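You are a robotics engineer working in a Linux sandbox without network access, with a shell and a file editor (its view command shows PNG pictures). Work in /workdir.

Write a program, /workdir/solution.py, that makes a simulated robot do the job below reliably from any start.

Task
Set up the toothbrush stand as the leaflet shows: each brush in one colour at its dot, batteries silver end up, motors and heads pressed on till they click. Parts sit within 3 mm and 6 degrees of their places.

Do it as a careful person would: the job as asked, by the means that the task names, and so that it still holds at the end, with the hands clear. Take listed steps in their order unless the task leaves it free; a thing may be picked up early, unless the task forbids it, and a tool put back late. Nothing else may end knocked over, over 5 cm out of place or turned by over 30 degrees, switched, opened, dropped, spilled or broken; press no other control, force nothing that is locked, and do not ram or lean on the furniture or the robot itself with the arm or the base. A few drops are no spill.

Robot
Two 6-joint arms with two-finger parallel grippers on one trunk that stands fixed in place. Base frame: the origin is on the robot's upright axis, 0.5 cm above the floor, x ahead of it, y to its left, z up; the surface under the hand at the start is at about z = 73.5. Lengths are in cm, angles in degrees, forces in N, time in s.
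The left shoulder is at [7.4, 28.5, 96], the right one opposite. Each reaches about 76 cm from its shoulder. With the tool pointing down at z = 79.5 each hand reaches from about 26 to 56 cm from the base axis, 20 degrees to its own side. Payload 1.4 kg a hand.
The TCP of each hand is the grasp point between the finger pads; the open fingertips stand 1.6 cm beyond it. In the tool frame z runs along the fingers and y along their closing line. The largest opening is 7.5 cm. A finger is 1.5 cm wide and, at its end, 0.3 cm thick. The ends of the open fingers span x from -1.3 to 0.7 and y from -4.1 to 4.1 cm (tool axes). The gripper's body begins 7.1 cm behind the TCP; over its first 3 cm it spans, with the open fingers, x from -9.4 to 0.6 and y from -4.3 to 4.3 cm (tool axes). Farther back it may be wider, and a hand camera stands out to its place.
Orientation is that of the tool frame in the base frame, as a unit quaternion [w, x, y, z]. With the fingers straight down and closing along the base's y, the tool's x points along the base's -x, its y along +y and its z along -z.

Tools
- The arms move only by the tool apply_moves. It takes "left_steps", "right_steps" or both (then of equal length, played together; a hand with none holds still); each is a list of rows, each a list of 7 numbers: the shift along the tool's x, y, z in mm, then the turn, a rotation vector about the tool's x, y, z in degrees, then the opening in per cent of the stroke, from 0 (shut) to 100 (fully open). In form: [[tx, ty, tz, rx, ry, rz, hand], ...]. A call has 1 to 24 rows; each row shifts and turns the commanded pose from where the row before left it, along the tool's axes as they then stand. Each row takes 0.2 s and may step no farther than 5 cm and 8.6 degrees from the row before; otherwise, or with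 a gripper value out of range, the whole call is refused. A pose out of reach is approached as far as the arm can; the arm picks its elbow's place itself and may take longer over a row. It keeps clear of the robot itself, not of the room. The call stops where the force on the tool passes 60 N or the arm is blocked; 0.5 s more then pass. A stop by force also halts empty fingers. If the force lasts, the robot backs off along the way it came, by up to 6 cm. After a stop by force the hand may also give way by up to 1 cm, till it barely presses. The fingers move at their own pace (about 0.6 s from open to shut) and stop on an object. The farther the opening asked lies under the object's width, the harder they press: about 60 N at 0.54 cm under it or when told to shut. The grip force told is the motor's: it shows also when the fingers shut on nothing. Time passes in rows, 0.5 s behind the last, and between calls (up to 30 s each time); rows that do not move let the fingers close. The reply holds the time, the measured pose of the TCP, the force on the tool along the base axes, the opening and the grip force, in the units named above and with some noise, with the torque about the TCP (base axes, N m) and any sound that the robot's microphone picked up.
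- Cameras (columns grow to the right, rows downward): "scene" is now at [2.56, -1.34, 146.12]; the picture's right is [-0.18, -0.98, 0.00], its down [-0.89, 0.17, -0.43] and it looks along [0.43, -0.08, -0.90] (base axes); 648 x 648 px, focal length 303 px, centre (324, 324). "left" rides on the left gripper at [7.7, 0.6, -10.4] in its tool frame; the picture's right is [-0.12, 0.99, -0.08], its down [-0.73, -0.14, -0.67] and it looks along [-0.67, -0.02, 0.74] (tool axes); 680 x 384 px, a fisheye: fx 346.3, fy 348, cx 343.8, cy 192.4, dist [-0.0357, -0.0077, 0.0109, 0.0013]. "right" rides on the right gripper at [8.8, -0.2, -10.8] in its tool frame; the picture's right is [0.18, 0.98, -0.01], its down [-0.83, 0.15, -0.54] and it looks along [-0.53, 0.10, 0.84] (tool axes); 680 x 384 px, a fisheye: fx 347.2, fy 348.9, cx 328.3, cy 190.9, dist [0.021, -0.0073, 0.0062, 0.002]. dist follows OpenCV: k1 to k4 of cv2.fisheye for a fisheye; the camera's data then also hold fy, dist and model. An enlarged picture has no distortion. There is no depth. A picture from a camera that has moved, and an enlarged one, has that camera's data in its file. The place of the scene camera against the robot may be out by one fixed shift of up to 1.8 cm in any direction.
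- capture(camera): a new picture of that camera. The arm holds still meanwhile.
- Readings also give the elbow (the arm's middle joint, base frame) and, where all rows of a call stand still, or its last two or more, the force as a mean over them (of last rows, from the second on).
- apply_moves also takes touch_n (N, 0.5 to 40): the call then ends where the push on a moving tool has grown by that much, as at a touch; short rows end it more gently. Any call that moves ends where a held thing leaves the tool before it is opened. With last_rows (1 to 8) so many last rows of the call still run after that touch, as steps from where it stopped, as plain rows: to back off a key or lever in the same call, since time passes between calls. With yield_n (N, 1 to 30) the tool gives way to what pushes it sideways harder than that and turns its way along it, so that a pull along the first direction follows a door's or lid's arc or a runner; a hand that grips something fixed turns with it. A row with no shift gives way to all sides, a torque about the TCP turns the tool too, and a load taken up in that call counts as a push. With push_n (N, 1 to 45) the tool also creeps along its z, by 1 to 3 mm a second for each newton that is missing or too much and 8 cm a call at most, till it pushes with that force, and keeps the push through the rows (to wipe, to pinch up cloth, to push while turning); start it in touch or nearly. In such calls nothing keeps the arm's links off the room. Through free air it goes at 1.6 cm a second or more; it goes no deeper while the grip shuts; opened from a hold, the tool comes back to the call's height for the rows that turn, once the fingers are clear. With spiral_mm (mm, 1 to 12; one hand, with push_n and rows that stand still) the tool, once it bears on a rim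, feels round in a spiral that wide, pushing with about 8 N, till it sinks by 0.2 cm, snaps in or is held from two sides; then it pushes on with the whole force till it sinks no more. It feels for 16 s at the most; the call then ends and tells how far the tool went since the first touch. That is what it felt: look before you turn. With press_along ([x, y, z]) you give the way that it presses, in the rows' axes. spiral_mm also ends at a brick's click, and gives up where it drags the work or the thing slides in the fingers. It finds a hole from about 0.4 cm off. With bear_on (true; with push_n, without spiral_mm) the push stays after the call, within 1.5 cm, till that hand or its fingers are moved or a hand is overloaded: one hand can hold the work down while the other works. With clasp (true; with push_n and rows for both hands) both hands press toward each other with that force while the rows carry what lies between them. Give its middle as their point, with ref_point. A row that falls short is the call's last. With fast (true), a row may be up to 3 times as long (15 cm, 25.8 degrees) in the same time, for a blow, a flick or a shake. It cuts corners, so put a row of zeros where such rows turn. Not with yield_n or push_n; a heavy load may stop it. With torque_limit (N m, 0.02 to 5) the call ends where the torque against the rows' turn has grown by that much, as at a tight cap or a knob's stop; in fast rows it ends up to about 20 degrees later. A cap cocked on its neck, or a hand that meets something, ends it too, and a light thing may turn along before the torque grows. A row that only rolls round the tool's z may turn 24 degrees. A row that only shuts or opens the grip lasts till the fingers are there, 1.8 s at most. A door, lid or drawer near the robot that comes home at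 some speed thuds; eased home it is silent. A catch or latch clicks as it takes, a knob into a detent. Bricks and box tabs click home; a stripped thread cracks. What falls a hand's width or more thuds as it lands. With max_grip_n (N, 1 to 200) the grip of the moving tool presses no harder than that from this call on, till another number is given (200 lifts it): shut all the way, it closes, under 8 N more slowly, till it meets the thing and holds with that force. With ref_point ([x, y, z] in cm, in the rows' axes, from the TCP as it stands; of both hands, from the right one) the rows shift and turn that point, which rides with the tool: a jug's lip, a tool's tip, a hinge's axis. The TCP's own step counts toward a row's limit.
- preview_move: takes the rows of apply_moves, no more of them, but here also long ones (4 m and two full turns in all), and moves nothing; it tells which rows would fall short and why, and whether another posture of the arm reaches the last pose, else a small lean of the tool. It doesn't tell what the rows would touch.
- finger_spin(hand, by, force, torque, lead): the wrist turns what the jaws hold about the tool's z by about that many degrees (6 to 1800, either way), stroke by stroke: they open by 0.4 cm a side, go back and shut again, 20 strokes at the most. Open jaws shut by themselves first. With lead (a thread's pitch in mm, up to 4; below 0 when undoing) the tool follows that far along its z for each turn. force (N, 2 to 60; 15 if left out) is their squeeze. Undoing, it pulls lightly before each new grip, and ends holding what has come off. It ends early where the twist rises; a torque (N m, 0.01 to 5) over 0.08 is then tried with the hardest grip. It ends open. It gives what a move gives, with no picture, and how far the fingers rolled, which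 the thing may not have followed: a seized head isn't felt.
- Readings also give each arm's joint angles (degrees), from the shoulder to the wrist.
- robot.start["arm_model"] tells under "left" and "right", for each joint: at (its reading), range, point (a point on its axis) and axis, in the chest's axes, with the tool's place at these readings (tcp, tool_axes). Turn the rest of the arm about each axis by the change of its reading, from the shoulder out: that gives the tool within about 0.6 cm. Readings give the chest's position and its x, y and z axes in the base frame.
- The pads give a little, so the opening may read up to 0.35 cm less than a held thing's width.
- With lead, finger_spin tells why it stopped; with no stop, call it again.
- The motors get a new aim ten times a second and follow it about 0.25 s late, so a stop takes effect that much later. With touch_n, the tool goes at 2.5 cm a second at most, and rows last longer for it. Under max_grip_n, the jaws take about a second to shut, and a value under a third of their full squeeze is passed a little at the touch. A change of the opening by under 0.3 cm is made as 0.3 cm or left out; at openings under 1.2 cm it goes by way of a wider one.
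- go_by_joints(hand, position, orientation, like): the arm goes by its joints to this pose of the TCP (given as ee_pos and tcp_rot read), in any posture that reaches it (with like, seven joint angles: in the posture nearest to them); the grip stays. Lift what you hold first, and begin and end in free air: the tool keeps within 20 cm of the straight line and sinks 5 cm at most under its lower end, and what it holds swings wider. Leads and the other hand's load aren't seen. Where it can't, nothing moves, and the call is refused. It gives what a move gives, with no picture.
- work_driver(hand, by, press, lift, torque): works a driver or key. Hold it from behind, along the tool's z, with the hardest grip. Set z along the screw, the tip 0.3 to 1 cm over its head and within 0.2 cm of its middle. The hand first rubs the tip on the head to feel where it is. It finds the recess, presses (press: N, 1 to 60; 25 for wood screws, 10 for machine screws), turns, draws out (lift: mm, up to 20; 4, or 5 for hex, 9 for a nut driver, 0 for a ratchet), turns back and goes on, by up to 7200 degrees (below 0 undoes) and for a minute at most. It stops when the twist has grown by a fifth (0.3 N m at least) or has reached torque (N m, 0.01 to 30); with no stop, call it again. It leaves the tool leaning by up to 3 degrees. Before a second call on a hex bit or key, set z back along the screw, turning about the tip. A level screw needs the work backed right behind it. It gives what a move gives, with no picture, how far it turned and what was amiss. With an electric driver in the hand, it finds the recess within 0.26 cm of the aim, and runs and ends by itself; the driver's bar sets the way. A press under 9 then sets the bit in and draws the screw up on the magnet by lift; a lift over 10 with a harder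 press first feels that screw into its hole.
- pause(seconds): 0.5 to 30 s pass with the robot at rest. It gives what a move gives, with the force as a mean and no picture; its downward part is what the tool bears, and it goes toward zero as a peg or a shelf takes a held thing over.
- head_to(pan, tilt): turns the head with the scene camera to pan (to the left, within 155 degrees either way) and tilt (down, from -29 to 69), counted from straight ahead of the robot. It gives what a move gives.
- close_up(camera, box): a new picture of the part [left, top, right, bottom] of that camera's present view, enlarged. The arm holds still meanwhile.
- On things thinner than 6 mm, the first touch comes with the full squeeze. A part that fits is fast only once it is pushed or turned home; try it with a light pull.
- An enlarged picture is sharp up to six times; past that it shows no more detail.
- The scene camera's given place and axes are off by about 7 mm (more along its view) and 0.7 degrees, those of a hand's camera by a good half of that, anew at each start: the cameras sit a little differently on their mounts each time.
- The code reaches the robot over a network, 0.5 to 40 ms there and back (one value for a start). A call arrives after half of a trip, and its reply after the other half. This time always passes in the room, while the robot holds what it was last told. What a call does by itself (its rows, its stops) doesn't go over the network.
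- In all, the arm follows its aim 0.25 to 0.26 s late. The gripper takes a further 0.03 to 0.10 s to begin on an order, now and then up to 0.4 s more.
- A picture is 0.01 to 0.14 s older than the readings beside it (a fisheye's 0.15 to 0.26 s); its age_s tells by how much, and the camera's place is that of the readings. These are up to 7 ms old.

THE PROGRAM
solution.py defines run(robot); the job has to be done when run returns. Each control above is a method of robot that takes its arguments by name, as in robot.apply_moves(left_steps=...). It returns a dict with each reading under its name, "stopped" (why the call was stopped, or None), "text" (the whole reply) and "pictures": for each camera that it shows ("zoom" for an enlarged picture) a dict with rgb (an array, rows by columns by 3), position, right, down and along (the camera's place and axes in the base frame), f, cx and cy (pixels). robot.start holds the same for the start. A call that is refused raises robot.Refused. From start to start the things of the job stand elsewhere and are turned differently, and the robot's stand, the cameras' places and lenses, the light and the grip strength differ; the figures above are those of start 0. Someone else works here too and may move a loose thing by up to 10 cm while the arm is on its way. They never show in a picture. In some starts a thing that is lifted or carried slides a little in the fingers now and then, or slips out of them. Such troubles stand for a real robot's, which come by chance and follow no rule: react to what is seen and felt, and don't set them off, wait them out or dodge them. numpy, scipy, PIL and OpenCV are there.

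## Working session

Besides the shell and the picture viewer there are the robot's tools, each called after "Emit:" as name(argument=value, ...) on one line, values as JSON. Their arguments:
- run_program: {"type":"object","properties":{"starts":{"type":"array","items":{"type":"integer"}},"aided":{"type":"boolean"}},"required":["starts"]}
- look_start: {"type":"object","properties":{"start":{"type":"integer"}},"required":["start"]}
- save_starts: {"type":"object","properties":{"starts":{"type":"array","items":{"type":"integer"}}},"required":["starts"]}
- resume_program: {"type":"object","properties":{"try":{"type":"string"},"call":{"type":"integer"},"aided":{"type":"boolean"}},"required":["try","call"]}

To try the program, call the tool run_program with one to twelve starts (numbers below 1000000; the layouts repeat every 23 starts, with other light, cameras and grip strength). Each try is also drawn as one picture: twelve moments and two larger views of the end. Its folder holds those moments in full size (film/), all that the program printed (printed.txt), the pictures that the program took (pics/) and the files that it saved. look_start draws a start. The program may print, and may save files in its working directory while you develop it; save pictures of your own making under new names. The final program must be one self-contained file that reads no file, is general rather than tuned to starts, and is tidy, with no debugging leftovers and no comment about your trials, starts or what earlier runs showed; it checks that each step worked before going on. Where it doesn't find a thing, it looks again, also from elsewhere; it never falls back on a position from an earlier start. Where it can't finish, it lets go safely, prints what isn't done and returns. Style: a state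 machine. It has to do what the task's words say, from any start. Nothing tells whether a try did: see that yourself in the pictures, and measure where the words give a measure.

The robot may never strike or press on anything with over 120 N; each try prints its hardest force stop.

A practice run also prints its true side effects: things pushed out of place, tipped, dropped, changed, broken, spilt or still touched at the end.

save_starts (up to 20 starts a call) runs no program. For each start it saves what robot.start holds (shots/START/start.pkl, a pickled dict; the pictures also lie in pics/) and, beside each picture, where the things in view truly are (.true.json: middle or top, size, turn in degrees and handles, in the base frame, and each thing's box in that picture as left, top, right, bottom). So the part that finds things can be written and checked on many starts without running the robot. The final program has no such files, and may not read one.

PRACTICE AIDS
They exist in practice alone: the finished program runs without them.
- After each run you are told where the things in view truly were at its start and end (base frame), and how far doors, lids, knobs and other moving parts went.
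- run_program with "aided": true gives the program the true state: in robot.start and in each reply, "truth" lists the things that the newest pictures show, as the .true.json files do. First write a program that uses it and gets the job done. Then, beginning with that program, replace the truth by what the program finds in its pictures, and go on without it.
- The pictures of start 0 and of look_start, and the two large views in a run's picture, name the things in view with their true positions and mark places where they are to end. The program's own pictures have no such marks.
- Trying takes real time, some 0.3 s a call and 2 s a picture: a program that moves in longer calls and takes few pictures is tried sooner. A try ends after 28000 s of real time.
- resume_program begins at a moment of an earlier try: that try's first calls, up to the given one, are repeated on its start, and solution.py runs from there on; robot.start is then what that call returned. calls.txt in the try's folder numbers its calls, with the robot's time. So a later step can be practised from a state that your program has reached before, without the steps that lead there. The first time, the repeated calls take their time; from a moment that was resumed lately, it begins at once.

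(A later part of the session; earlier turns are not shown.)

```bash
cd /workdir && cat src/d_arm.py src/c_parts.py
```

```text
# -------------------------------------------------------------------- arms

FULL_OPENING = 7.5
REST = (26, 32, 97, -80, 15)    # x, y, z, course and lean of the left hand; the right one mirrors it
STIFFNESS = np.array([80, 80, 80, 12, 10, 10]) * 100.0    # N cm per radian
FRICTION = np.array([0.55, 1.0, 0.7, 0.6, 0.75, 0.65]) * DEG
# The errors of an arm, six to a row: joint offsets, sag, play, the tool's seat, the arm's footing.
ERROR_MEAN = np.ravel([[0, 0.28, -0.18, 0.5, 0, 0], [0.03, 0.08, 0.27, 0.56, 0.09, 0.07],
                       [-0.18, -0.06, -0.02, -0.06, -0.09, -0.06], [0.1, 0, 0, 0, 0, 0], [0, 0, 0, 0, -1, 0]])
ERROR_SIZE = np.ravel([[0.4, 0.3, 0.45, 2.2, 2.0, 2.5], [0.03, 0.1, 0.15, 0.3, 0.07, 0.06],
                       [0.03] * 6, [0.06, 0.06, 0.08, 0.2, 0.2, 0.2], [0.45, 0.35, 0.2, 0.35, 0.35, 0.05]])


class Trouble(Exception):
    """A step didn't go as it should."""


class Stopped(Trouble):
    """The robot ended a move early."""


class Arm:
    """One arm with its gripper and camera. Poses are true ones unless they are called read or aimed."""

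    def __init__(self, robot, side):
        self.robot, self.side, self.reply = robot, side, robot.start
        self.outward = 1 if side == "left" else -1
        self.kin = Kinematics(robot.start["arm_model"][side], np.array(robot.start["chest position"]))
        self.ends = self.kin.low.copy(), self.kin.high.copy()
        self.reading = self.aim = self.kin.read(robot.start, side)
        self.lens = robot.start["pictures"][side]
        self.mount = inv(self.reading) @ camera_pose(self.lens)
        self.mount_fix = np.eye(4)
        self.set_errors(ERROR_MEAN)
        self.lag = np.array([-FRICTION, FRICTION])
        self.breakaway = np.full((2, 6), 1.2 * DEG)
        self.slack = np.zeros(6)
        self.gap = FULL_OPENING
        self.held = self.hold = self.other = None
        self.heard, self.adrift = "", True
        self.rest = self.side_posture(*REST)

    def side_posture(self, x, y, z, course, lean):
        return self.kin.inverse(frame(leaning(self.outward * course * DEG, lean * DEG), [x, self.outward * y, z]))[0]

    # The motors' readings against the truth.

    def error_terms(self, q, slack):
        """What each joint error adds to each joint, for read joints (..., 6) and the way that they last turned."""
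        shoulder, elbow, pitch, wrist = self.kin.chain(q)
        hand = (self.kin.forward(q) @ [-4.4, 0, -9, 1])[..., :3]
        plane = about(2, q[..., 0]) @ about(1, q[..., 1:4].sum(-1))
        masses = [((shoulder + elbow) / 2, 1.3), ((elbow + pitch) / 2, 1.0), ((pitch + 3 * wrist) / 4, 0.85), (hand, 0.7)]
        terms = np.zeros(q.shape + (18,))
        terms[..., :6] = np.eye(6)
        for i, at in enumerate((shoulder, elbow, pitch, wrist)):
            moment = sum(0.098 * m * np.cross(UP, p - at) for p, m in masses[i:])
            terms[..., i + 1, 6 + i] = (moment * plane[..., 0 if i == 3 else 1]).sum(-1)
        terms[..., 3, 10], terms[..., 4, 11] = np.tanh(terms[..., 3, 8] / 0.08), np.tanh(terms[..., 4, 9] / 0.08)
        terms[..., 12:] = np.eye(6) * slack
        return terms * DEG

    def model(self, q, slack):
        return self.footing @ self.kin.forward(q + self.error_terms(q, slack) @ self.errors[:18]) @ self.seat

    def joints_for(self, T):
        """The joints that are read when the tool truly is at T."""
        true = q = self.kin.inverse(inv(self.footing) @ T @ inv(self.seat @ self.local))[0]
        for _ in range(3):
            q = true - self.error_terms(q, self.slack) @ self.errors[:18]
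        return q

    def set_errors(self, errors):
        self.errors, self.local = errors, np.eye(4)
        self.seat = frame(rot(errors[21:24] * DEG), errors[18:21])
        self.footing = frame(rot(errors[27:] * DEG), self.kin.base + errors[24:27]) @ frame(p=-self.kin.base)
        offset = self.error_terms(self.joints, 0.0) @ errors[:18]
        self.kin.low, self.kin.high = self.ends[0] + np.maximum(offset, 0), self.ends[1] + np.minimum(offset, 0)

    def relocate(self, pose):
        """Takes a pose that was seen as the tool's true one, and reckons on from there."""
        self.local = inv(self.model(self.joints, self.slack)) @ pose
        if self.held:
            self.held.pose = pose @ self.hold

    @property
    def joints(self):
        return self.kin.inverse(self.reading)[0]

    @property
    def strain(self):
        return self.kin.inverse(self.aim)[0] - self.joints

    @property
    def pose(self):
        return self.model(self.joints, self.slack) @ self.local

    @property
    def posture(self):
        return self.kin.inverse(self.pose)[0]

    @property
    def opening(self):
        return self.reply[self.side + "_opening"]

    @property
    def heard_click(self):
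        return any(line.startswith("heard") and ("click" in line or "snap" in line) for line in self.heard.splitlines())

    @property
    def force(self):
        return np.array(self.reply.get(self.side + "_mean force", self.reply[self.side + "_wrist_force"]))

    # Moves.

    def note(self, reply):
        """Takes in a move's reply. Where the robot cut the move short, its aim is no longer the one that was sent."""
        self.reply, self.reading = reply, self.kin.read(reply, self.side)
        self.heard += reply["text"] + "\n"
        if self.held:
            self.held.pose = self.pose @ self.hold
        unexplained = self.strain + self.kin.jacobian(self.joints)[:3].T @ self.force / STIFFNESS * (self.force[2] > 8)
        astray = (np.abs(unexplained) > np.radians([5, 5, 7, 7, 7, 7]) + 0.006 * max(self.force[2], 0)).any()
        if reply["stopped"] or "out of reach" in reply["text"] or astray:
            log('astray', self.strain / DEG, unexplained / DEG, self.force)  #DBG
            self.aim, self.adrift = self.reading, True
            raise Stopped(reply["stopped"] or "the arm fell short")

    def play(self, aims, still=2, **options):
        """Aims the motors at each set of joints in turn, a row apiece, and then rests for some rows."""
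        rows, aim, hand = [], self.aim, 100 * self.gap / FULL_OPENING
        for q in aims:
            goal = self.kin.forward(np.clip(q, self.ends[0] + [0, 0, 2 * DEG, 0, 0, 0], self.ends[1]))
            d = difference(goal, aim)
            for left in range(max(1, math.ceil(max(norm(d[:3]) / 4.9, norm(d[3:]) / (8.5 * DEG)))), 0, -1):
                step = inv(aim) @ between(aim, goal, 1 / left)
                rows.append([*(step[:3, 3] * 10), *(rotvec(step[:3, :3]) / DEG), hand])
                aim = aim @ step
            aim = goal
        rows += [[0, 0, 0, 0, 0, 0, hand]] * still
        for i in range(0, len(rows), 24):
            for row in np.array(rows[i:i + 24]):
                self.aim = self.aim @ frame(rot(row[3:6] * DEG), row[:3] / 10)
            steps = {self.side + "_steps": np.array(rows[i:i + 24], float).tolist()}
            self.note(self.robot.apply_moves(**steps, **options))

    def lead(self, way):
        """How far the aim has to run ahead of joints that turn this way, to overcome their friction."""
        return np.where(way > 0, self.lag[1], self.lag[0])

    def learn_lag(self, travel):
        """Takes the lag of the joints that have just come far enough to show it."""
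        for j in np.flatnonzero(np.abs(travel) > 1.2 * DEG):
            lag = self.lag[int(travel[j] > 0)]
            lag[j] += 0.4 * (np.clip(self.strain[j], *sorted(np.sign(travel[j]) * FRICTION[j] * np.array([-0.3, 2.2]))) - lag[j])

    def follow(self, postures, pace=1.0, still=2, **options):
        """Goes through true postures, easing in and out, with the aim running ahead of the friction."""
        bends = np.vstack([self.joints, self.joints_for(self.kin.forward(np.array(postures)))])
        path = np.vstack([np.linspace(a, b, 8) for a, b in zip(bends, bends[1:])])
        T = self.kin.forward(path)
        shift = np.linalg.norm(np.diff(T[:, :3, 3], axis=0), axis=1)
        turn = np.linalg.norm(np.diff(T[:, :3, :3], axis=0), axis=(1, 2)) / math.sqrt(2)
        effort = np.r_[0, np.cumsum(np.maximum(shift / 3.5, turn / (7 * DEG)) / pace + 1e-9)]
        count = math.ceil(effort[-1] + 2.4)
        speed = np.minimum(np.minimum(np.arange(1, count + 1) / 2.5, np.arange(count, 0, -1) / 4.5), 1)
        ticks = np.r_[0, np.cumsum(speed)] / speed.sum() * effort[-1]
        q = np.stack([np.interp(ticks, effort, path[:, j]) for j in range(6)], 1)
        aims, ahead, run = [], self.strain, np.zeros(6)
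        for before, after in zip(q, q[1:]):
            step = after - before
            run = np.where(step * run < 0, step, run + step)
            ahead = np.where(np.abs(run) > 0.08 * DEG, self.lead(run), ahead)
            aims.append(after + ahead)
        self.slack = np.where(np.abs(run) > 0.3 * DEG, np.sign(run), self.slack)
        self.play(aims, still, **options)
        if still > 2:
            self.learn_lag(run)

    def line(self, T, pace=1.0, still=2, **options):
        start = self.pose
        count = math.ceil(norm(T[:3, 3] - start[:3, 3]) / 1.5 + 1e-6)
        poses = np.array([between(start, T, (i + 1) / count) for i in range(count)])
        self.follow(self.kin.inverse(poses)[0], pace, still, **options)

    def pulse(self, steps):
        """Turns joints by small steps. A joint that is eased along sticks and jumps; a short pulse moves it finely."""
        start, ways = self.joints, ((steps > 0).astype(int), range(6))
        rest = start + self.lag.mean(0)
        kick = np.sign(steps) * (self.breakaway[ways] + np.minimum(np.abs(steps), 0.6 * DEG))
        self.play([rest + steps + kick, rest + steps], 0)
        got = self.joints - start
        short = np.clip(np.sign(steps) * (steps - got), -0.3 * DEG, 0.3 * DEG)
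        self.breakaway[ways] = np.clip(self.breakaway[ways] + 0.8 * short, 0.3 * DEG, 2.8 * DEG)
        self.slack = np.where(np.abs(got) > 0.15 * DEG, np.sign(got), self.slack)

    def landing(self, point, target):
        """For a point of the tool that a turn of the shoulder takes to the target's height: that turn,
        by how much the point then misses the target, and how each joint moves its landing place."""
        at = apply(self.pose, point)
        J = self.kin.jacobian(self.posture, at)[:3]
        turn = (target[2] - at[2]) / J[2, 1]
        return turn, (at + turn * J[:, 1] - target)[:2], J[:2] - np.outer(J[:2, 1], J[2] / J[2, 1])

    def poise(self, point, target, within):
        """Trims the arm until the shoulder alone would take a point of the tool onto the target."""
        for attempt in range(8):
            _, miss, effect = self.landing(point, target)
            if norm(miss) < within and (attempt or np.abs(self.strain - self.lag.mean(0)).max() < 0.5 * DEG):
                break
            used, steps = [3 if norm(effect[:, 3]) > 8 else 2, 4], np.zeros(6)
            steps[used] = np.clip(np.linalg.lstsq(effect[:, used], -miss, rcond=0.05)[0], -1.2 * DEG, 1.2 * DEG)
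            self.pulse(steps * (np.abs(steps) * np.linalg.norm(effect, axis=0) > 0.5 * within))
        log('poise', attempt, used if attempt else '', self.landing(point, target)[1], apply(self.pose, point)[2] - target[2], 'fold', (self.joints[2] - self.kin.bend) / DEG)  #DBG

    def dip(self, point, target):
        """Takes a point of the tool to the target's height by the shoulder alone, which makes for a true arc."""
        turn, shoulder = np.clip(self.landing(point, target)[0], -6 * DEG, 6 * DEG), np.eye(6)[1]
        rest = self.joints + np.where(shoulder, self.lead(turn), self.lag.mean(0))
        self.slack = np.where(shoulder, np.sign(turn), self.slack)
        self.play([rest + s * turn * shoulder for s in np.linspace(0, 1, 2 + int(abs(turn) / (0.5 * DEG)))], 1)

    def grip(self, gap, squeeze=None):
        """Opens or shuts the fingers to a gap in cm."""
        self.gap = float(np.clip(gap, 0, FULL_OPENING))
        q = self.joints  #DBG
        self.play([], 2, **({} if squeeze is None else {"max_grip_n": squeeze}))
        if np.abs(self.joints - q).max() > 0.1 * DEG: log('creep', gap, (self.joints - q) / DEG, self.strain / DEG)  #DBG

    def anchor(self):
        """Gives the robot the aim outright, so that the rows from here on start from a known pose."""
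        x, y, z, w = Rotation.from_matrix(self.aim[:3, :3]).as_quat().tolist()
        try:
            self.note(self.robot.go_by_joints(hand=self.side, position=self.aim[:3, 3].tolist(),
                                              orientation=[w, x, y, z]))
            self.adrift = False
        except self.robot.Refused:
            log('anchor refused')  #DBG
            self.adrift = True

    # Pictures.

    def look(self, point=None, size=14.0):
        """The camera's whole view, or an enlarged one that spans size (cm) around a point."""
        if point is None:
            picture = self.robot.capture(camera=self.side)["pictures"][self.side]
            self.reading = camera_pose(picture) @ inv(self.mount)
        else:
            whole = View(self.lens, self.pose @ self.mount_fix @ self.mount)
            half = int(np.clip(size / 2 / whole.pixel_size(point), 56, whole.size.min() / 2))
            u, v = np.clip(whole.project(point), half, whole.size - half).astype(int).tolist()
            box = [u - half, v - half, u + half, v + half]
            picture = self.robot.close_up(camera=self.side, box=box)["pictures"]["zoom"]
        snap(self, picture)  #DBG
        return HandView(picture, self, point)

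    def body(self, pose=None):
        """The arm as a camera sees it."""
        pose = self.pose if pose is None else pose
        q = self.kin.inverse(pose)[0]
        shoulder, elbow, pitch, wrist = self.kin.chain(q)
        ends = [(self.kin.base - 5 * UP, shoulder, 6), (shoulder, elbow, 5), (elbow, pitch, 5),
                (pitch, apply(pose, [-4.4, 0, -12]), 4), (wrist, self.yaw_motor(q), 4.2)]
        links = [rod(apply(inv(pose), a), apply(inv(pose), b), r) for a, b, r in ends]
        return Body(finger_shapes(self.opening) + palm_shapes(self.opening) + links, pose)

    def yaw_motor(self, q):
        return self.kin.chain(q)[3] - 6.0 * (about(2, q[..., 0]) @ about(1, q[..., 1:4].sum(-1)))[..., 0]

    def balls(self, q, opening, load=None):
        """Centres (n, m, 3) and radii (m) of balls that fill the arm in true postures q, with a load's points."""
        hand = np.vstack([hand_balls(opening), np.r_[self.mount[:3, 3] + [0.5, 0, -0.9], 2.1]])
        if load is not None:
            hand = np.vstack([hand, np.c_[load, np.zeros(len(load))]])
        shoulder, elbow, pitch, _ = self.kin.chain(q)
        links = [self.yaw_motor(q), (shoulder + 2 * elbow) / 3] + [elbow + s * (pitch - elbow) for s in np.linspace(0, 1, 5)]
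        centres = np.concatenate([apply_each(self.kin.forward(q), hand[:, :3]), np.stack(links, 1)], 1)
        return centres, np.r_[hand[:, 3], np.full(len(links), 4.3)]


class HandView(View):
    """A picture from a hand, with the state of the arm that took it."""

    def __init__(self, picture, arm, focus=None):
        self.arm, self.joints, self.slack, self.own, self.focus = arm, arm.joints, arm.slack, arm.body(), focus
        self.mount = inv(arm.reading) @ camera_pose(picture)
        super().__init__(picture, arm.pose @ self.in_tool)
        self.robot = [*TRUNK, arm.other.body()]
        self.error = 0.04      # how well (cm) it is placed against the spot on the stand that it looks at
        self.n = DBG['n']  #DBG

    @property
    def in_tool(self):
        return self.arm.mount_fix @ self.mount

    @property
    def tool(self):
        return self.pose @ inv(self.in_tool)

    @property
    def screens(self):
        self.own.pose = self.tool
        return [self.own, *self.robot]

    def remodel(self):
        self.pose = self.arm.model(self.joints, self.slack) @ self.in_tool


# ------------------------------------------------------------------- parts

COLOURS = ("blue", "red", "green")
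SOCKET_X = (-4.74, 0.987, 6.714)
BEAKER_X, TUBE_X, ROW_Y, DOT_Y, PLATE_TOP = -11.475, 12.146, 0.217, -3.278, 1.6
RINGS = [(x, 1.422, 1.975, 4.19) for x in SOCKET_X] + [(BEAKER_X, 2.518, 3.09, 2.765), (TUBE_X, 1.58, 2.074, 2.98)]
HOLDER_TOP = 0.8
TABLE = 73.5    # about where the table is; the stand tells it exactly


def corners(length, width, height):
    return np.array(list(itertools.product((-length / 2, length / 2), (-width / 2, width / 2), (0, height))))


def stand_shapes(colours):
    rings = [Lathe([(outer, PLATE_TOP, "white"), (outer, top, "white"), (inner, top, "white"),
                    (inner, PLATE_TOP, "white")], frame(p=[x, ROW_Y, 0])) for x, inner, outer, top in RINGS]
    dots = [Lathe([(0.8, 0, c), (0, 0, c)], frame(p=[x, DOT_Y, PLATE_TOP + 0.08])) for x, c in zip(SOCKET_X, colours)]
    top = [(sx * (14.555 + d), sy * (4.463 + d), PLATE_TOP - h) for sx in (-1, 1) for sy in (-1, 1)
           for d, h in ((0.02, 0.001), (0.15, 0.04), (0.25, 0.13))]
    return rings + dots + [Hull(top, "white")]


class Stand(Body):
    """The stand: x runs from the beaker's ring to the tube's, and the dots lie toward -y."""

    def __init__(self, colours, pose, scale):
        super().__init__(stand_shapes(colours), pose, scale)
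        self.colours = colours


def handle_shapes(c):
    return [Lathe([(0, 0, c), (1.25, 0, c), (1.36, 0.15, c), (1.36, 6.192, c), (1.07, 6.192, c), (1.07, 7.078, c),
                   (0.987, 7.2, c), (0.85, 7.2, c), (0.77, 3.2, c), (0, 3.2, c)])]


def battery_shapes(c):
    return [Lathe([(0, 0, c), (0.68, 0, c), (0.724, 0.04, c), (0.724, 3.623, "silver"), (0.71, 4.917, "silver"),
                   (0.678, 4.957, "steel"), (0.28, 4.957, "silver"), (0.28, 5.02, "silver"), (0.254, 5.05, "steel"),
                   (0, 5.05, "steel")])]


def motor_shapes(c):
    return [Lathe([(0, 2.2, c), (1.15, 2.2, c), (1.22, 0, c), (1.34, 0, c), (1.36, 2.62, "white"), (1.36, 3.37, c),
                   (1.31, 4.1, c), (1.19, 4.75, c), (0.906, 5.585, c), (0.24, 5.585, "steel"), (0.24, 7.08, "steel"),
                   (0.16, 7.2, "steel"), (0, 7.2, "steel")])]


def head_shapes(c):
    return [Lathe([(0, 0, c), (0.72, 0, c), (0.71, 1.8, c), (0.355, 3.4, c), (0.32, 5.15, c)]),
            Lathe([(0, -0.3, "white"), (0.655, -0.3, "white"), (0.655, 0.3, "white"), (0.585, 0.3, "white"),
                   (0.585, 0.99, "white"), (0, 0.99, "white")], frame(about(0, 90 * DEG), [0, 0, 5.7]))]


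def tube_shapes(c):
    return [Hull(np.vstack([oval(1.6, 1.6, 3.25, 24), oval(1.66, 1.6, 3.8, 24), oval(2.33, 0.12, 11.6, 24)]), c),
            Lathe([(0, 0, "white"), (1.52, 0, "white"), (1.52, 2.09, c), (1.61, 2.09, c), (1.61, 2.73, "white"),
                   (1.61, 3.25, c), (1.5, 3.35, c)])]


def beaker_shapes(c):
    return [Lathe([(0, 0, c), (2.3, 0, c), (2.845, 8.5, c), (2.78, 8.6, c), (2.5, 8.6, c), (2.0, 0.4, c), (0, 0.4, c)])]


@dataclass(eq=False)
class Kind:
    """One sort of part, at the size that goes with a 30 cm stand; heights count from its foot."""
    name: str
    shapes: object
    tiers: tuple        # (from, to, radius) of the cylinders that enclose it
    patch: float        # the height of the middle of its own colour
    grips: tuple        # where it may be held: (height, width, cost, bearings of the hand or None for any)
    squeeze: float
    seat: float         # the height of its foot over the stand's underside, once it is home
    entry: float        # how far it travels from the mouth of its place until it is home
    period: int = 0     # the turn after which it looks the same again, or 0 if it is round
    drop: float = 0.0   # how far short of home the fingers have to let it go
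    pressing: tuple = ()    # where it is held to be pressed on, if it has to click

    @property
    def length(self):
        return self.tiers[-1][1]

    @property
    def radius(self):
        return self.tiers[0][2]


HANDLE = Kind("handle", handle_shapes, ((0, 6.2, 1.35), (6.2, 7.2, 1.07)), 3.5,
              ((5.0, 2.7, 0, None),), 30, 1.6, 2.6)
BATTERY = Kind("battery", battery_shapes, ((0, 5.05, 0.71),), 1.8,
               ((4.2, 1.44, 0, None),), 25, 4.95, 3.85, drop=1.35)
MOTOR = Kind("motor", motor_shapes, ((0, 4.6, 1.35), (4.6, 5.6, 1.15), (5.6, 7.2, 0.3)), 2.7,
             ((2.6, 2.7, 0, None),), 60, 7.79, 1.01, pressing=((6.35, 0.48, 0, None),))
HEAD = Kind("head", head_shapes, ((0, 2.6, 0.72), (2.6, 5.0, 0.5), (5.0, 6.36, 0.85)), 2.0,
            ((5.7, 1.31, 0, (0, 180)), (5.7, 1.31, 0.5, (90, 270))), 60, 13.4, 1.6, period=360,
            pressing=((5.7, 1.31, 0, (0, 180)), (5.7, 1.31, 0.5, (90, 270))))
TUBE = Kind("tube", tube_shapes, ((0, 2.1, 1.5), (2.1, 7.0, 1.95), (7.0, 11.6, 2.3)), 6.8,
            ((10.0, 1.3, 0, (0, 180)), (7.5, 4.2, 2.5, (90, 270))), 25, 1.6, 1.4, period=180)
BEAKER = Kind("beaker", beaker_shapes, ((0, 4.3, 2.55), (4.3, 8.6, 2.85)), 4.5,
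              ((7.6, 5.69, 0, None),), 25, 1.6, 1.2)
STEPS = ((HANDLE,), (BATTERY,), (MOTOR,), (HEAD,), (TUBE, BEAKER))
KINDS_OF = {**{c: (HANDLE, MOTOR, HEAD) for c in COLOURS}, "black": (BATTERY,), "teal": (TUBE,), "yellow": (BEAKER,)}


class Part(Body):
    """A part of the set. Its state is "missing", "loose", "held", "placed" (at its place) or "home"."""

    def __init__(self, kind, colour, pose=None, scale=1.0):
        super().__init__(kind.shapes(colour), pose, scale)
        self.kind, self.colour, self.state = kind, colour, "missing"
        self.socket, self.clicked, self.sought = None, False, 0
        self.failures = []      # the tool's poses at the tries that went wrong

    def __str__(self):
        return self.kind.name if self.colour not in COLOURS else f"{self.colour} {self.kind.name}"

    @property
    def axis(self):
        return self.pose[:3, 2]

    @property
    def middle(self):
        return self.point(self.kind.length / 2 * UP)

    @property
    def upright(self):
        return self.axis[2] > 0.9

    def lost(self):
        """Notes that the part isn't where it was thought to be, and returns that trouble."""
        self.state, self.socket, self.sought = "missing", None, 0
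        return Trouble(f"the {self} isn't where it was")

    def skin(self):
        """Points all over the part, in its own axes."""
        return self.scale * np.vstack([oval(r, r, h, 6 if r < 1 else 10) for low, high, r in self.kind.tiers
                                       for h in np.linspace(low, high, 2 + int((high - low) / 3))])


def finger_shapes(opening):
    tip = [(0.53, 0, 1.6), (0.53, 0.28, 1.6), (-0.7, 0, 1.6), (-0.7, 0.28, 1.6)]
    kink = [(0.5, 0, -0.92), (0.5, 0.73, -0.92), (-2.45, -0.03, -0.92), (-2.45, 0.44, -0.92)]
    root = [(0.65, 0.3, -5.4), (0.65, 2.43, -5.4), (-6.5, 0.53, -3.6), (-6.5, 1.2, -3.6), (-6.5, 0.3, -5.4)]
    return [Hull([(x, side * (opening / 2 + t), z) for x, t, z in piece], "robot")
            for side in (1, -1) for piece in (tip + kink, kink + root)]


def palm_shapes(opening):
    half = opening / 2 + 3.6
    outline = ((1.2, -5.0), (1.2, -10), (-9.5, -10), (-9.5, -3.3))
    return [Hull([(x, y, z) for x, z in outline for y in (-half, half)], "robot")]


def rod(a, b, r):
    length = norm(b - a)
    return Lathe([(0, -r, "robot"), (r, -r, "robot"), (r, length + r, "robot"), (0, length + r, "robot")],
                 frame(turn_onto(UP, b - a), a))


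SHELF = frame(p=[4.5, 0, 84.5]), (23.5, 88, 5)    # the plate that carries the arms: its underside and size
TRUNK = [Body([Hull(corners(*SHELF[1]), "robot")], SHELF[0]), Body([rod(89 * UP, 135 * UP, 3.5)], np.eye(4))]


def hand_balls(opening):
    """Balls (x, y, z, radius) in the tool's axes that fill the fingers, the gripper and its camera."""
    balls = []
    for z, back, front_t, back_t, count in ((1.45, -0.75, 0.3, 0.3, 3), (0.6, -1.4, 0.46, 0.36, 3),
                                            (-0.3, -2.0, 0.62, 0.42, 4), (-1.3, -3.0, 0.9, 0.6, 5),
                                            (-2.4, -4.7, 1.3, 0.9, 5), (-3.7, -6.5, 1.8, 1.3, 5),
                                            (-5.7, -9.4, 2.5, 3.3, 6)):
        for s in np.linspace(0, 1, count):
            r = (front_t + s * (back_t - front_t)) / 2
            x = (0.58 - front_t / 2) * (1 - s) + (back + back_t / 2) * s
            balls += [(x, side * (opening / 2 + r), z, r) for side in (1, -1)]
    balls += [(x, y, -8.6, 1.9) for x in (-0.9, -4.4, -7.9) for y in (-3.2, 0, 3.2)]
    balls += [(-4.4, 0, -12, 3.3), (-4.4, 0, -16.6, 3.5), (1, 0, -13, 1.2), (3.5, 0, -13, 1.2), (6, 0, -13, 1.2)]
    return np.array(balls)
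```

```bash
cd /workdir && cat src/h_plan.py src/i_track.py src/z_dbg.py
```

```text
# ---------------------------------------------------------------- planning

PINCHES = ((-0.4, 0.3, 0), (-0.3, 0.7, 0.15), (-0.1, 1.1, 0.5))    # tool x and z of a part's grip point, and a cost
HOVER = 5.0
REGRASP_COST = 3.5
LONGEST_LEVER = 7.0     # with a longer one the wrist is too soft to press, and the part is taken anew


class World:
    """All that is known to be on the table."""

    def __init__(self, stand):
        self.stand, self.leaflet, self.holder = stand, None, []
        self.parts = [Part(kind, colour) for colour, kinds in KINDS_OF.items() for kind in kinds
                      for _ in range(3 if kind is BATTERY else 1)]
        self.marks = []     # points where the table has been seen to bear something

    @property
    def table(self):
        return self.stand.pose[2, 3]

    def standing(self, but=None):
        """The parts whose places are known, and that no hand holds."""
        return [p for p in self.parts if p.state not in ("missing", "held") and p is not but]

    def column(self, socket):
        """The parts that have been put on one socket, from the bottom up."""
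        return sorted((p for p in self.parts if p.socket == socket and p.state in ("placed", "home")),
                      key=lambda p: p.kind.seat)

    def sockets_for(self, part):
        if part.kind is BATTERY:
            return [i for i in range(3) if [p.kind for p in self.column(i)] == [HANDLE]]
        if part.colour not in COLOURS:
            return [3 if part.kind is BEAKER else 4]
        socket = self.stand.colours.index(part.colour)
        below = [p for p in self.column(socket) if p.state == "home"]
        return [socket] if len(below) == (HANDLE, BATTERY, MOTOR, HEAD).index(part.kind) else []

    def home(self, part, socket):
        """The part's pose once it is home."""
        foot = self.stand.point([RINGS[socket][0], ROW_Y, part.kind.seat])
        for below in self.column(socket):
            if below.kind is not BATTERY and below is not part:
                foot = below.point((part.kind.seat - below.kind.seat) * UP)
        return frame(self.stand.pose[:3, :3], foot)

    def space(self, other=None, but=None):
        stand, space = self.stand, Space(self.table, other)
        space.box(stand.pose, stand.scale * np.array([30, 9.5, PLATE_TOP]))
        for x, _, outer, top in RINGS:
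            space.cylinder(frame(p=stand.point([x, ROW_Y, 0])), stand.scale * outer, stand.scale * top)
        for part in self.standing(but):
            space.part(part)
        for spot in self.holder:
            space.cylinder(frame(p=[*spot[:2], self.table]), 4, 2.2)
        if self.leaflet is not None:
            space.box(self.leaflet @ frame(about(1, LEAFLET_LEAN)) @ frame(p=[8, 0, 0]), (16, LEAFLET_WIDTH + 3, 37))
        low, high = np.min([*self.marks, (0, -38)], 0)[1] - 6, np.max([*self.marks, (0, 38)], 0)[1] + 6
        space.sides = low, high
        return space

    def spots(self, part):
        """Places on the table with room to set the part down, spread over the middle."""
        grid = np.array(list(itertools.product(range(24, 62, 2), range(-42, 43, 2))), float)
        inside = (np.c_[grid, np.ones(len(grid))] @ ConvexHull(self.marks).equations.T).max(1) < -1
        points = np.c_[grid, np.full(len(grid), self.table + 1)]
        room = self.space(but=part).distances(points, np.full(len(grid), 7.0)) + 7
        for spot in self.holder:
            room = np.minimum(room, np.linalg.norm(grid - spot[:2], axis=1) - 9)
        chosen = []
        for i in np.argsort(np.abs(grid[:, 1]) / 12 - room):
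            if inside[i] and room[i] > 3 + part.kind.radius and all(norm(grid[i] - c) > 7 for c in chosen):
                chosen.append(grid[i])
        return [np.r_[c, self.table] for c in chosen[:20]]


@dataclass
class Grasps:
    """Ways to hold a part. Those of one group are the same hold, since the part looks the same from them."""
    tool: np.ndarray    # the tool's poses in the part's axes
    pinch: np.ndarray   # the grip points in the tool's axes
    width: np.ndarray
    cost: np.ndarray
    group: np.ndarray

    @classmethod
    def every(cls, part, grips):
        kind, rows, groups = part.kind, [], {}
        for (height, width, cost, spins), (x, z, price), angle in itertools.product(grips, PINCHES, range(-135, 136, 5)):
            if width < 1 and (z < 1 or abs(angle) > 45):    # on a shaft the fingertips have to stay above the shoulder
                continue
            centre = part.scale * np.array([0, -0.35 if kind is HEAD and 0 in spins else 0, height])
            spins = np.array(spins or range(0, 360, 10))
            for spin, tool in zip(spins, frame(leaning(spins * DEG, angle * DEG), centre) @ frame(p=[-x, 0, -z])):
                group = groups.setdefault((height, z, angle, spin % kind.period if kind.period else 0), len(groups))
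                rows.append((tool, (x, 0, z), part.scale * width, cost + price + abs(angle - 8) / 30, group))
        return cls(*map(np.array, zip(*rows)))

    @classmethod
    def like(cls, part, hold, pinch, width):
        turns = frame(about(2, np.arange(0, 360, part.kind.period or 5) * DEG))
        n = len(turns)
        return cls(turns @ inv(hold), np.tile(pinch, (n, 1)), np.full(n, width), np.zeros(n), np.zeros(n, int))

    def rate(self, arm, space, pose, lift, fine=False):
        """What it costs an arm to hold the part at a pose, and to rise from there, for each grasp."""
        T = pose @ self.tool
        q, room = arm.kin.inverse(T)
        high, room_above = arm.kin.inverse(raised(T, lift))
        room = np.minimum(room, room_above + 2 * DEG)
        ok = np.flatnonzero((room > 3 * DEG) & (np.abs(T[:, 2, 1]) < 0.4) & (np.abs(q[:, 0]) < 125 * DEG) & (T[:, 2, 2] < 0.1))
        costs, stretch = np.full(len(T), np.inf), (36 if fine else 24) * DEG / np.maximum(q[:, 2] - arm.kin.bend, DEG)
        for width in np.unique(self.width[ok]):
            i = ok[self.width[ok] == width]
            solids, floor, beyond = space.clearances(arm, q[i], min(width + 1.0, FULL_OPENING))
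            near = T[i, 0, 3] < 30
            if near.any():
                solids[near] = np.minimum(solids[near], space.clearances(arm, high[i[near]], min(width + 2.0, FULL_OPENING))[0])
            cost = (0.5 / np.maximum(solids, 0.05) + 0.12 / np.maximum(floor, 0.02) + (7 * DEG / room[i]) ** 2
                    + 0.4 * np.maximum(beyond, 0) + 0.6 * q[i, 4] ** 2 + 0.08 * q[i, 5] ** 2 + stretch[i] ** 3)
            costs[i] = np.where((solids > 0.1) & (floor > 0.08), cost, np.inf)
        return costs

    def best(self, costs):
        """For each grasp the least cost in its group."""
        least = np.full(self.group.max() + 1, np.inf)
        np.minimum.at(least, self.group, costs)
        return least[self.group]


@dataclass
class Transfer:
    """One arm takes a part and sets it down: at its place on the stand if socket is given, else on the table."""
    cost: float
    part: Part
    arm: Arm
    grasp: np.ndarray       # the tool in the part's axes, when it takes the part
    pinch: np.ndarray
    width: float
    goal: np.ndarray        # the part's pose when it is set down
    socket: object
    pressing: bool          # the part is at its place already, and has only to be pressed on
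    pecks: int = 0          # how often it has met the rim
    unsure: object = None   # the level direction in which its place was seen least well


class Planner:
    """Finds the cheapest next leg for one part. If a hand holds the part, last is the leg that is under way."""

    def __init__(self, world, part, arms, last):
        self.world, self.part = world, part
        self.spaces = {arm: world.space(but=part) for arm in arms}
        for arm, space in self.spaces.items():
            space.arm(arm.other, arm.other.rest)
        self.first = self.every = Grasps.every(part, part.kind.pressing if part.state == "placed" else part.kind.grips)
        if part.state == "held":
            self.first = Grasps.like(part, last.arm.hold, last.pinch, last.width)
            self.takes = {last.arm: self.first.cost}
        else:
            self.takes = {arm: self.rate(self.first, arm, part.pose, HOVER) + self.first.cost for arm in arms}
            if last:
                turned = np.linalg.norm((part.pose @ self.first.tool - last.arm.pose)[:, :3, :3], axis=(1, 2))
                self.takes[last.arm] -= 0.8 * np.exp(-(turned / 0.3) ** 2)

    def rate(self, grasps, arm, pose, lift, fine=False):
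        costs = grasps.rate(arm, self.spaces[arm], pose, lift, fine)
        if fine and self.part.kind.pressing:
            costs += (REGRASP_COST + 1) * (wrist_lever(arm, pose @ grasps.tool, pose[:3, 3]) > LONGEST_LEVER - 0.5)
        for failed in self.part.failures:
            unlike = np.linalg.norm((pose @ grasps.tool - failed) * [1, 1, 1, 0.06], axis=(1, 2))
            costs += 2 * np.exp(-(unlike / 0.7) ** 2)
        return costs

    def transfer(self, cost, arm, i, goal, socket):
        first, part = self.first, self.part
        return Transfer(cost, part, arm, first.tool[i], first.pinch[i], first.width[i], goal, socket, part.state == "placed")

    def legs(self, pose, socket, lift, then=0.0):
        """For each arm that can, its best way to set the part down at a pose, if what follows costs that much."""
        first, found = self.first, []
        for arm, take in self.takes.items():
            if np.isfinite(take.min() + then):
                put = self.rate(first, arm, pose, lift, socket is not None)
                costs = take + first.best(put) + then
                i = costs.argmin()
                j = np.where(first.group == first.group[i], put, np.inf).argmin()
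                found.append(self.transfer(costs[i], arm, i, pose @ first.tool[j] @ inv(first.tool[i]), socket))
        return [leg for leg in found if np.isfinite(leg.cost)]

    def rests(self, may_lie):
        """Poses in which the part can be left on the table."""
        part = self.part
        for spot in self.world.spots(part):
            yield from (frame(about(2, a * DEG), spot) for a in range(0, part.kind.period or 1, 45))
            if may_lie:
                yield from (lying(part, spot + part.scale * part.kind.radius * UP, a * DEG) for a in range(0, 360, 30))

    def press(self):
        """The best hold for pressing the part on: the one that bends the soft wrist least."""
        found = []
        for arm, take in self.takes.items():
            costs = take + wrist_lever(arm, self.part.pose @ self.first.tool, self.part.middle) / 3
            found.append(self.transfer(costs.min(), arm, costs.argmin(), self.part.pose, self.part.socket))
        return cheapest(found)

    def homeward(self):
        """The leg that takes the part home or, if that is cheaper, to where it can be taken anew."""
        world, part, every = self.world, self.part, self.every
        homes = {s: shifted(world.home(part, s), part.scale * part.kind.drop * UP) for s in world.sockets_for(part)}
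        lift = part.kind.entry - part.kind.drop + 2.5
        found = [leg for socket, pose in homes.items() for leg in self.legs(pose, socket, lift)]
        least = min(take.min() for take in self.takes.values()) + REGRASP_COST
        if homes and min([leg.cost for leg in found] + [np.inf]) > least + 2:
            puts = {arm: every.cost + every.best(np.min([self.rate(every, arm, pose, lift, True) for pose in homes.values()], 0))
                    for arm in self.spaces}
            for pose in self.rests(not part.upright) if np.isfinite(list(puts.values())).any() else ():
                then = min((self.rate(every, arm, pose, HOVER) + put).min() for arm, put in puts.items())
                if least + then < min([leg.cost for leg in found] + [np.inf]):
                    found += self.legs(pose, None, HOVER, then + REGRASP_COST)
        return cheapest(found)

    def aside(self, shun=None):
        """The leg that leaves the part on the table, well away from the point to be shunned."""
        poses = [pose for pose in self.rests(not self.part.upright) if shun is None or norm(pose[:3, 3] - shun) > 16]
        return cheapest([leg for pose in poses for leg in self.legs(pose, None, HOVER, 2 - 2 * pose[2, 2])])


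def wrist_lever(arm, T, point):
    """The lever about the wrist of an upright force at a point, with the tool at T."""
    return np.linalg.norm((arm.kin.chain(arm.kin.inverse(T)[0])[2] - point)[..., :2], axis=-1)


def cheapest(legs):
    return min((leg for leg in legs if np.isfinite(leg.cost)), key=lambda leg: leg.cost, default=None)


# ------------------------------------------------ following parts close up

def best_fit(views, part, others, poses, information, reach, keep=2):
    """Fits the part from the most likely of some poses, and leaves it at the best fit. Returns its share of edges."""
    def promise(view):
        k = max(1, round(0.35 * reach / view.pixel_size(part.middle)))
        return best_shift([Outline(view, part, others, 2.0 * k, 0.8 * k)], k, k)[1]

    scores, fits = [], []
    for part.pose in poses:
        scores.append(sum(map(promise, views)) if len(poses) > keep else 0)
    for i in np.argsort(scores)[-keep:]:
        part.pose = poses[i]
        fit = Fit().loosen(part, information(part)).watch(views, [part], others)
        fits.append((fit.solve(narrowing(views[0], part.middle, reach)).share(part), part.pose))
    share, part.pose = max(fits, key=lambda found: found[0])
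    return share


def aimed(view, part, others, reach, level):
    """The part's pose, shifted by up to reach (cm) so that its outline falls on edges of the picture."""
    pixels = reach / view.pixel_size(part.middle)
    k = math.ceil(pixels / 24)
    shift = best_shift([Outline(view, part, others, 4 + k, 0.8 * k)], pixels, k)[0]
    return slid(part, view.eye, view.rays(view.project(part.middle) + shift), level)


def track_loose(view, part, others, reach=2.4):
    """Fits a part that rests on the table to a view, within reach (cm) of where it was. Tells whether it is there."""
    def patch():
        return Patch(view, part.colour, part.point(part.kind.patch * UP), 2.1 * part.kind.length)

    before = part.pose
    poses = [before, aimed(view, part, others, reach, 10 * reach ** 2)]
    patch().lay(part, round(5 * reach))
    share = best_fit([view], part, others, [*poses, part.pose], lambda p: resting(p, 0.5, 0.25), 0.35, 3)
    if part.kind.period and reach > 1:
        turns = frame(about(2, np.arange(0, part.kind.period, 10) * DEG - part.kind.period * DEG / 2))
        share = best_fit([view], part, others, part.pose @ turns, lambda p: resting(p, 0.5, 0.25), 0.3, 6)
    found = part.pose
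    overlap = patch().lay(part, 2)
    part.pose = found  #DBG
    log('loose', part, overlap, share, difference(part.pose, before) / np.repeat([1, DEG], 3)); show([view], [part], others)  #DBG
    part.pose = found if share > (0.45 if overlap > 0.3 else 0.72) else before
    return part.pose is found


def pivoting(part, point, information):
    """The leeway of a part's pose, given that of its point."""
    A = np.eye(6)
    A[:3, 3:] = np.cross(np.eye(3), point - part.pose[:3, 3]).T
    return A.T @ information @ A


def track_held(view, pinch, others):
    """Finds how the part sits in the fingers of the hand that took the view. Tells whether it is there."""
    arm, tool = view.arm, view.tool
    part, point = arm.held, apply(tool, pinch)

    def give(p):
        return pivoting(p, point, leeway([0.2, 0.06, 0.2], [1, 4, 1], tool[:3, :3]))

    share = best_fit([view], part, others, [tool @ arm.hold], give, 0.3)
    if share < 0.72:
        slips = [frame(about(1, a * DEG), pinch) @ frame(p=d * arm.hold[:3, 2] - pinch)
                 for a in range(-36, 37, 6) for d in np.arange(-2.4, 2.5, 0.4)]
        first = share, part.pose
        second = best_fit([view], part, others, [tool @ slip @ arm.hold for slip in slips], give, 0.5, 6)
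        share, part.pose = (second, part.pose) if second > share + 0.05 else first
    hold = inv(tool) @ part.pose
    log('held', part, share, difference(hold, arm.hold) / np.repeat([1, DEG], 3)); show([view], [part], others)  #DBG
    if share > 0.4:
        arm.hold = hold
    part.pose = tool @ arm.hold
    return share > 0.4


def doubt(view, point, across, along):
    """The covariance of a point that a view fixes to within so much (cm) across and along its line of sight."""
    ray = unit(point - view.eye)
    return across ** 2 * np.eye(3) + along ** 2 * np.outer(ray, ray)


def cross_check(view, arm, others, spread):
    """Corrects where an arm holds its part's foot, known so far with some spread, by the other hand's view of it.
    Returns the spread that is left."""
    part = copy.copy(arm.held)
    foot = part.pose[:3, 3]
    poses = [part.pose, aimed(view, part, others, 0.9, 1)]
    share = best_fit([view], part, others, poses, lambda p: leeway(0.2, 1.5), 0.25)
    log('watched', share, difference(part.pose, arm.held.pose) / np.repeat([1, DEG], 3)); show([view], [part], others)  #DBG
    if share < 0.55:
        return spread
    gain = spread @ np.linalg.inv(spread + doubt(view, foot, view.error, 3))
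    arm.relocate(shifted(arm.pose, gain @ (part.pose[:3, 3] - foot)))
    return spread - gain @ spread


def track_stand(view, stand, mounted, others, reach):
    """Sets the pose of a hand's view by the stand and the parts on it. Tells whether that worked."""
    given, bodies = view.pose, [stand, *mounted]
    pixels = reach / view.pixel_size(view.focus)
    if reach > 0.4:
        aim_view(view, bodies, others, pixels, math.ceil(pixels / 10))
    fit = Fit().loosen(view, leeway(0.4 * reach, 1.0 * reach), given).watch([view], bodies, others)
    good, count = sum(fit.solve(narrowing(view, view.focus, min(reach, 0.45))).support.values())
    log('stand', view.arm.side, good, count, difference(view.pose, given) / np.repeat([1, DEG], 3))  #DBG
    if good < max(40, 0.4 * count):
        view.pose = given
    return view.pose is not given


def track_base(view, base, others):
    """Shifts a view so that it shows one part on the stand just where it is; the parts have some play there."""
    given = view.pose
    information = block_diag(np.linalg.inv(doubt(view, view.focus, 0.1, 0)), 1e9 * np.eye(3))
    fit = Fit().loosen(view, information).watch([view], [base], [b for b in others if b is not base])
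    good, count = fit.solve(narrowing(view, view.focus, 0.2, 3)).support[id(base)]
    log('base', view.eye - given[:3, 3], good, count)  #DBG
    if good < max(70, 0.6 * count):
        view.pose, view.error = given, 0.2


import pickle, time
np.set_printoptions(precision=2, suppress=True, linewidth=200)
DBG = dict(n=0, file=None, t0=time.time())


def log(*a):
    if DBG['file'] is None:
        DBG['file'] = open('log.txt', 'w')
    print('[%d]' % DBG['n'], *[('%.2f' % x if isinstance(x, float) else x) for x in a], file=DBG['file'], flush=True)


class Recorder:
    def __init__(s, robot):
        s.r, s.start, s.Refused = robot, robot.start, robot.Refused
        s.f = None if getattr(robot, '__dict__', {}).get('replay') else open('rec.pkl', 'wb')
        DBG['rec'] = s
        s.rec('start', {}, robot.start)

    def rec(s, name, k, r):
        if s.f:
            d = None if r is None else dict(r, pictures={c: {a: b for a, b in p.items() if a != 'rgb'} for c, p in r['pictures'].items()})
            pickle.dump(dict(n=DBG['n'], name=name, k=k, r=d), s.f); s.f.flush()

    def __getattr__(s, name):
        def call(**k):
            DBG['n'] += 1
            try: r = getattr(s.r, name)(**k)
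            except s.Refused as e:
                log('REFUSED', name, str(e)[:200]); s.rec(name, k, None); raise
            s.rec(name, k, r)
            extra = [l for l in r['text'].split('\n') if l and not l.startswith(('left_', 'right_', 'time_s', 'chest', 'head pan')) and 'joints allow' not in l]
            if name not in ('capture', 'close_up') and (extra or r['stopped']): log('REPLY', r['stopped'], extra)
            return r
        return call


class JobPickler(pickle.Pickler):
    def persistent_id(s, o):
        if isinstance(o, Recorder): return 'robot'
        if s.light and isinstance(o, np.ndarray) and o.dtype == np.uint8: return o.shape
        if isinstance(o, Kind): return o.name.upper()
        if isinstance(o, type) and globals().get(o.__name__) is o and o.__name__ not in ('Rotation', 'ConvexHull'): return o.__name__

    def reducer_override(s, o):
        if isinstance(o, View):
            d = dict(o.__dict__, levels={}, glimpses={}, drawn=None, paints=None, open=None, dark=None)
            return (object.__new__, (type(o),), d)
        if type(o).__name__ in globals() and globals()[type(o).__name__] is type(o):
            return (object.__new__, (type(o),), dict(o.__dict__))
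        return NotImplemented


class JobUnpickler(pickle.Unpickler):
    def persistent_load(s, k):
        return np.zeros(k, np.uint8) if isinstance(k, tuple) else s.robot if k == 'robot' else globals()[k]


def checkpoint(job, last=False):
    import os
    os.makedirs('ck', exist_ok=True)
    name = 'job.pkl' if last else 'ck/ck_%d.pkl' % DBG['n']
    if last or not os.path.exists(name):
        with open(name, 'wb') as f:
            p = JobPickler(f, 4); p.light = not last; p.dump(job)


def restore(path, robot=None):
    with open(path, 'rb') as f:
        u = JobUnpickler(f); u.robot = robot
        return u.load()


RESUME = None
STOP = None


def show(views, bodies, others):
    for view in views: show1(view, bodies, others)


def show1(view, bodies, others):
    import os
    os.makedirs('ov', exist_ok=True)
    im = view.__dict__.get('drawn')
    if im is None: im = view.rgb[:, :, ::-1].copy()
    for b in bodies:
        o = Outline(view, b, [x for x in (*bodies, *others) if x is not b], 7)
        for u in view.project(o.P): cv2.circle(im, tuple(int(x) for x in np.round(u * 16)), 18, (255, 0, 255) if len(bodies) == 1 else (0, 255, 255), -1, cv2.LINE_AA, 4)
    view.drawn = im
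    cv2.imwrite('ov/%d.jpg' % view.__dict__.get('n', DBG['n']), im)


def snap(arm, picture):
    d = norm((arm.reading @ arm.mount)[:3, 3] - picture['position'])
    if d > 0.04: log('moved before picture', d)
    job = DBG.get('job')
    if job and job.world and not job.views:
        with open('ck/v_%d.pkl' % DBG['n'], 'wb') as f:
            p = JobPickler(f, 4); p.light = True; p.dump(job)


def trace(job):
    DBG['job'] = job
    t = max(a.reply['time_s'] for a in job.arms)
    log('==', job.state.name, job.leg.part if job.leg else '', 't=%.0f real=%.0f' % (t, time.time() - DBG['t0']))
    if job.world and not job.views: checkpoint(job)
    if STOP and STOP(job): raise Halt()


class Halt(BaseException): pass


def debug_run(robot):
    import traceback
    robot = Recorder(robot)
    job = restore(RESUME, robot) if RESUME else Job(robot)
    if RESUME: DBG['n'] = int(RESUME.split('ck_')[1].split('.')[0])
    try: job.run()
    except Halt: log('HALT')
    except Exception: log(traceback.format_exc()); print(traceback.format_exc()[-400:])
```

```bash
cd /workdir && cat dev/lg.sh dev/tr.sh; grep -n "leg\|TROUBLE\|astray\|REPLY" runs/019_start10/log.txt | cut -c1-170
```

```text
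#!/bin/bash
# lg.sh RUN FROM COUNT [exclude-regex]
sed -n "/$2/,\$p" /workdir/runs/$1/log.txt | grep -v "moved before\|${4:-^zzz}" | tr -s ' ' | sed 's/\[ /[/g; s/ \]/]/g; s/\b0\.\([0-9]\)/.\1/g; s/ real=.*//' | cut -c1-170 | head -$3
#!/bin/bash
# tr.sh RUN BEFORE MAX : the lines before each trouble
grep -v "moved before\|creep\|poise " /workdir/runs/$1/log.txt | grep -m ${3:-9} -B${2:-4} "TROUBLE\|Traceback" | tr -s ' ' | sed 's/\[ /[/g; s/ \]/]/g; s/\b0\.\([0-9]\)/.\1/g; s/ real=.*//' | cut -c1-150
79:[61] leg blue handle left cost 1.05 g 10.00 0.70 0 [38.7  14.64 74.7 ]
215:[160] leg red handle left cost 0.70 g 10.00 0.70 1 [39.21  9.26 74.7 ]
263:[195] leg green handle left cost 1.06 g 15.00 0.70 2 [39.73  3.88 74.7 ]
310:[234] leg battery right cost 1.78 g 15.00 0.70 2 [39.73  3.88 79.14]
371:[270] leg battery right cost 2.38 g 30.00 1.10 1 [39.21  9.26 79.14]
433:[312] leg battery right cost 2.39 g 30.00 1.10 0 [38.7  14.64 79.14]
498:[347] leg blue motor left cost 9.14 g 70.00 1.10 0 [38.7  14.64 80.54]
564:[386] leg blue motor left cost 0.91 g 10.00 1.10 0 [38.78 14.56 80.73]
578:[401] REPLY None ['heard: snap']
587:[406] leg red motor left cost 8.31 g 55.00 0.70 1 [39.21  9.26 80.54]
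646:[443] leg red motor left cost 0.86 g 10.00 1.10 1 [39.19  9.29 80.68]
660:[454] REPLY None ['heard: snap']
668:[458] leg green motor left cost 1.02 g 10.00 0.70 2 [39.73  3.88 80.54]
728:[500] REPLY None ['heard: snap']
739:[505] leg blue head right cost 5.87 g 10.00 0.30 None [ 32.   -10.    73.19]
743:[509] leg blue head right cost 5.39 g 10.00 0.30 None [28.    6.   73.19]
760:[528] leg blue head left cost 0.90 g 10.00 0.30 0 [38.65 14.66 85.84]
810:[563] REPLY None ['heard: snap']
820:[569] leg red head right cost 3.18 g 25.00 0.30 1 [39.2   9.23 85.84]
824:[573] leg red head right cost 2.39 g 25.00 0.30 1 [39.2   9.23 85.84]
895:[614] TROUBLE the red head isn't where it was
903:[625] leg green head right cost 2.35 g 20.00 0.30 2 [39.73  3.88 85.84]
907:[630] leg green head right cost 1.78 g 25.00 0.30 2 [39.73  3.88 85.84]
984:[684] REPLY None ['heard: thud, thud']
991:[686] TROUBLE the green head isn't where it was
998:[698] leg beaker left cost 0.67 g 10.00 0.30 None [36.   30.   73.19]
1015:[716] leg red head left cost 21.69 g -90.00 1.10 None [46.   24.11 73.87]
```

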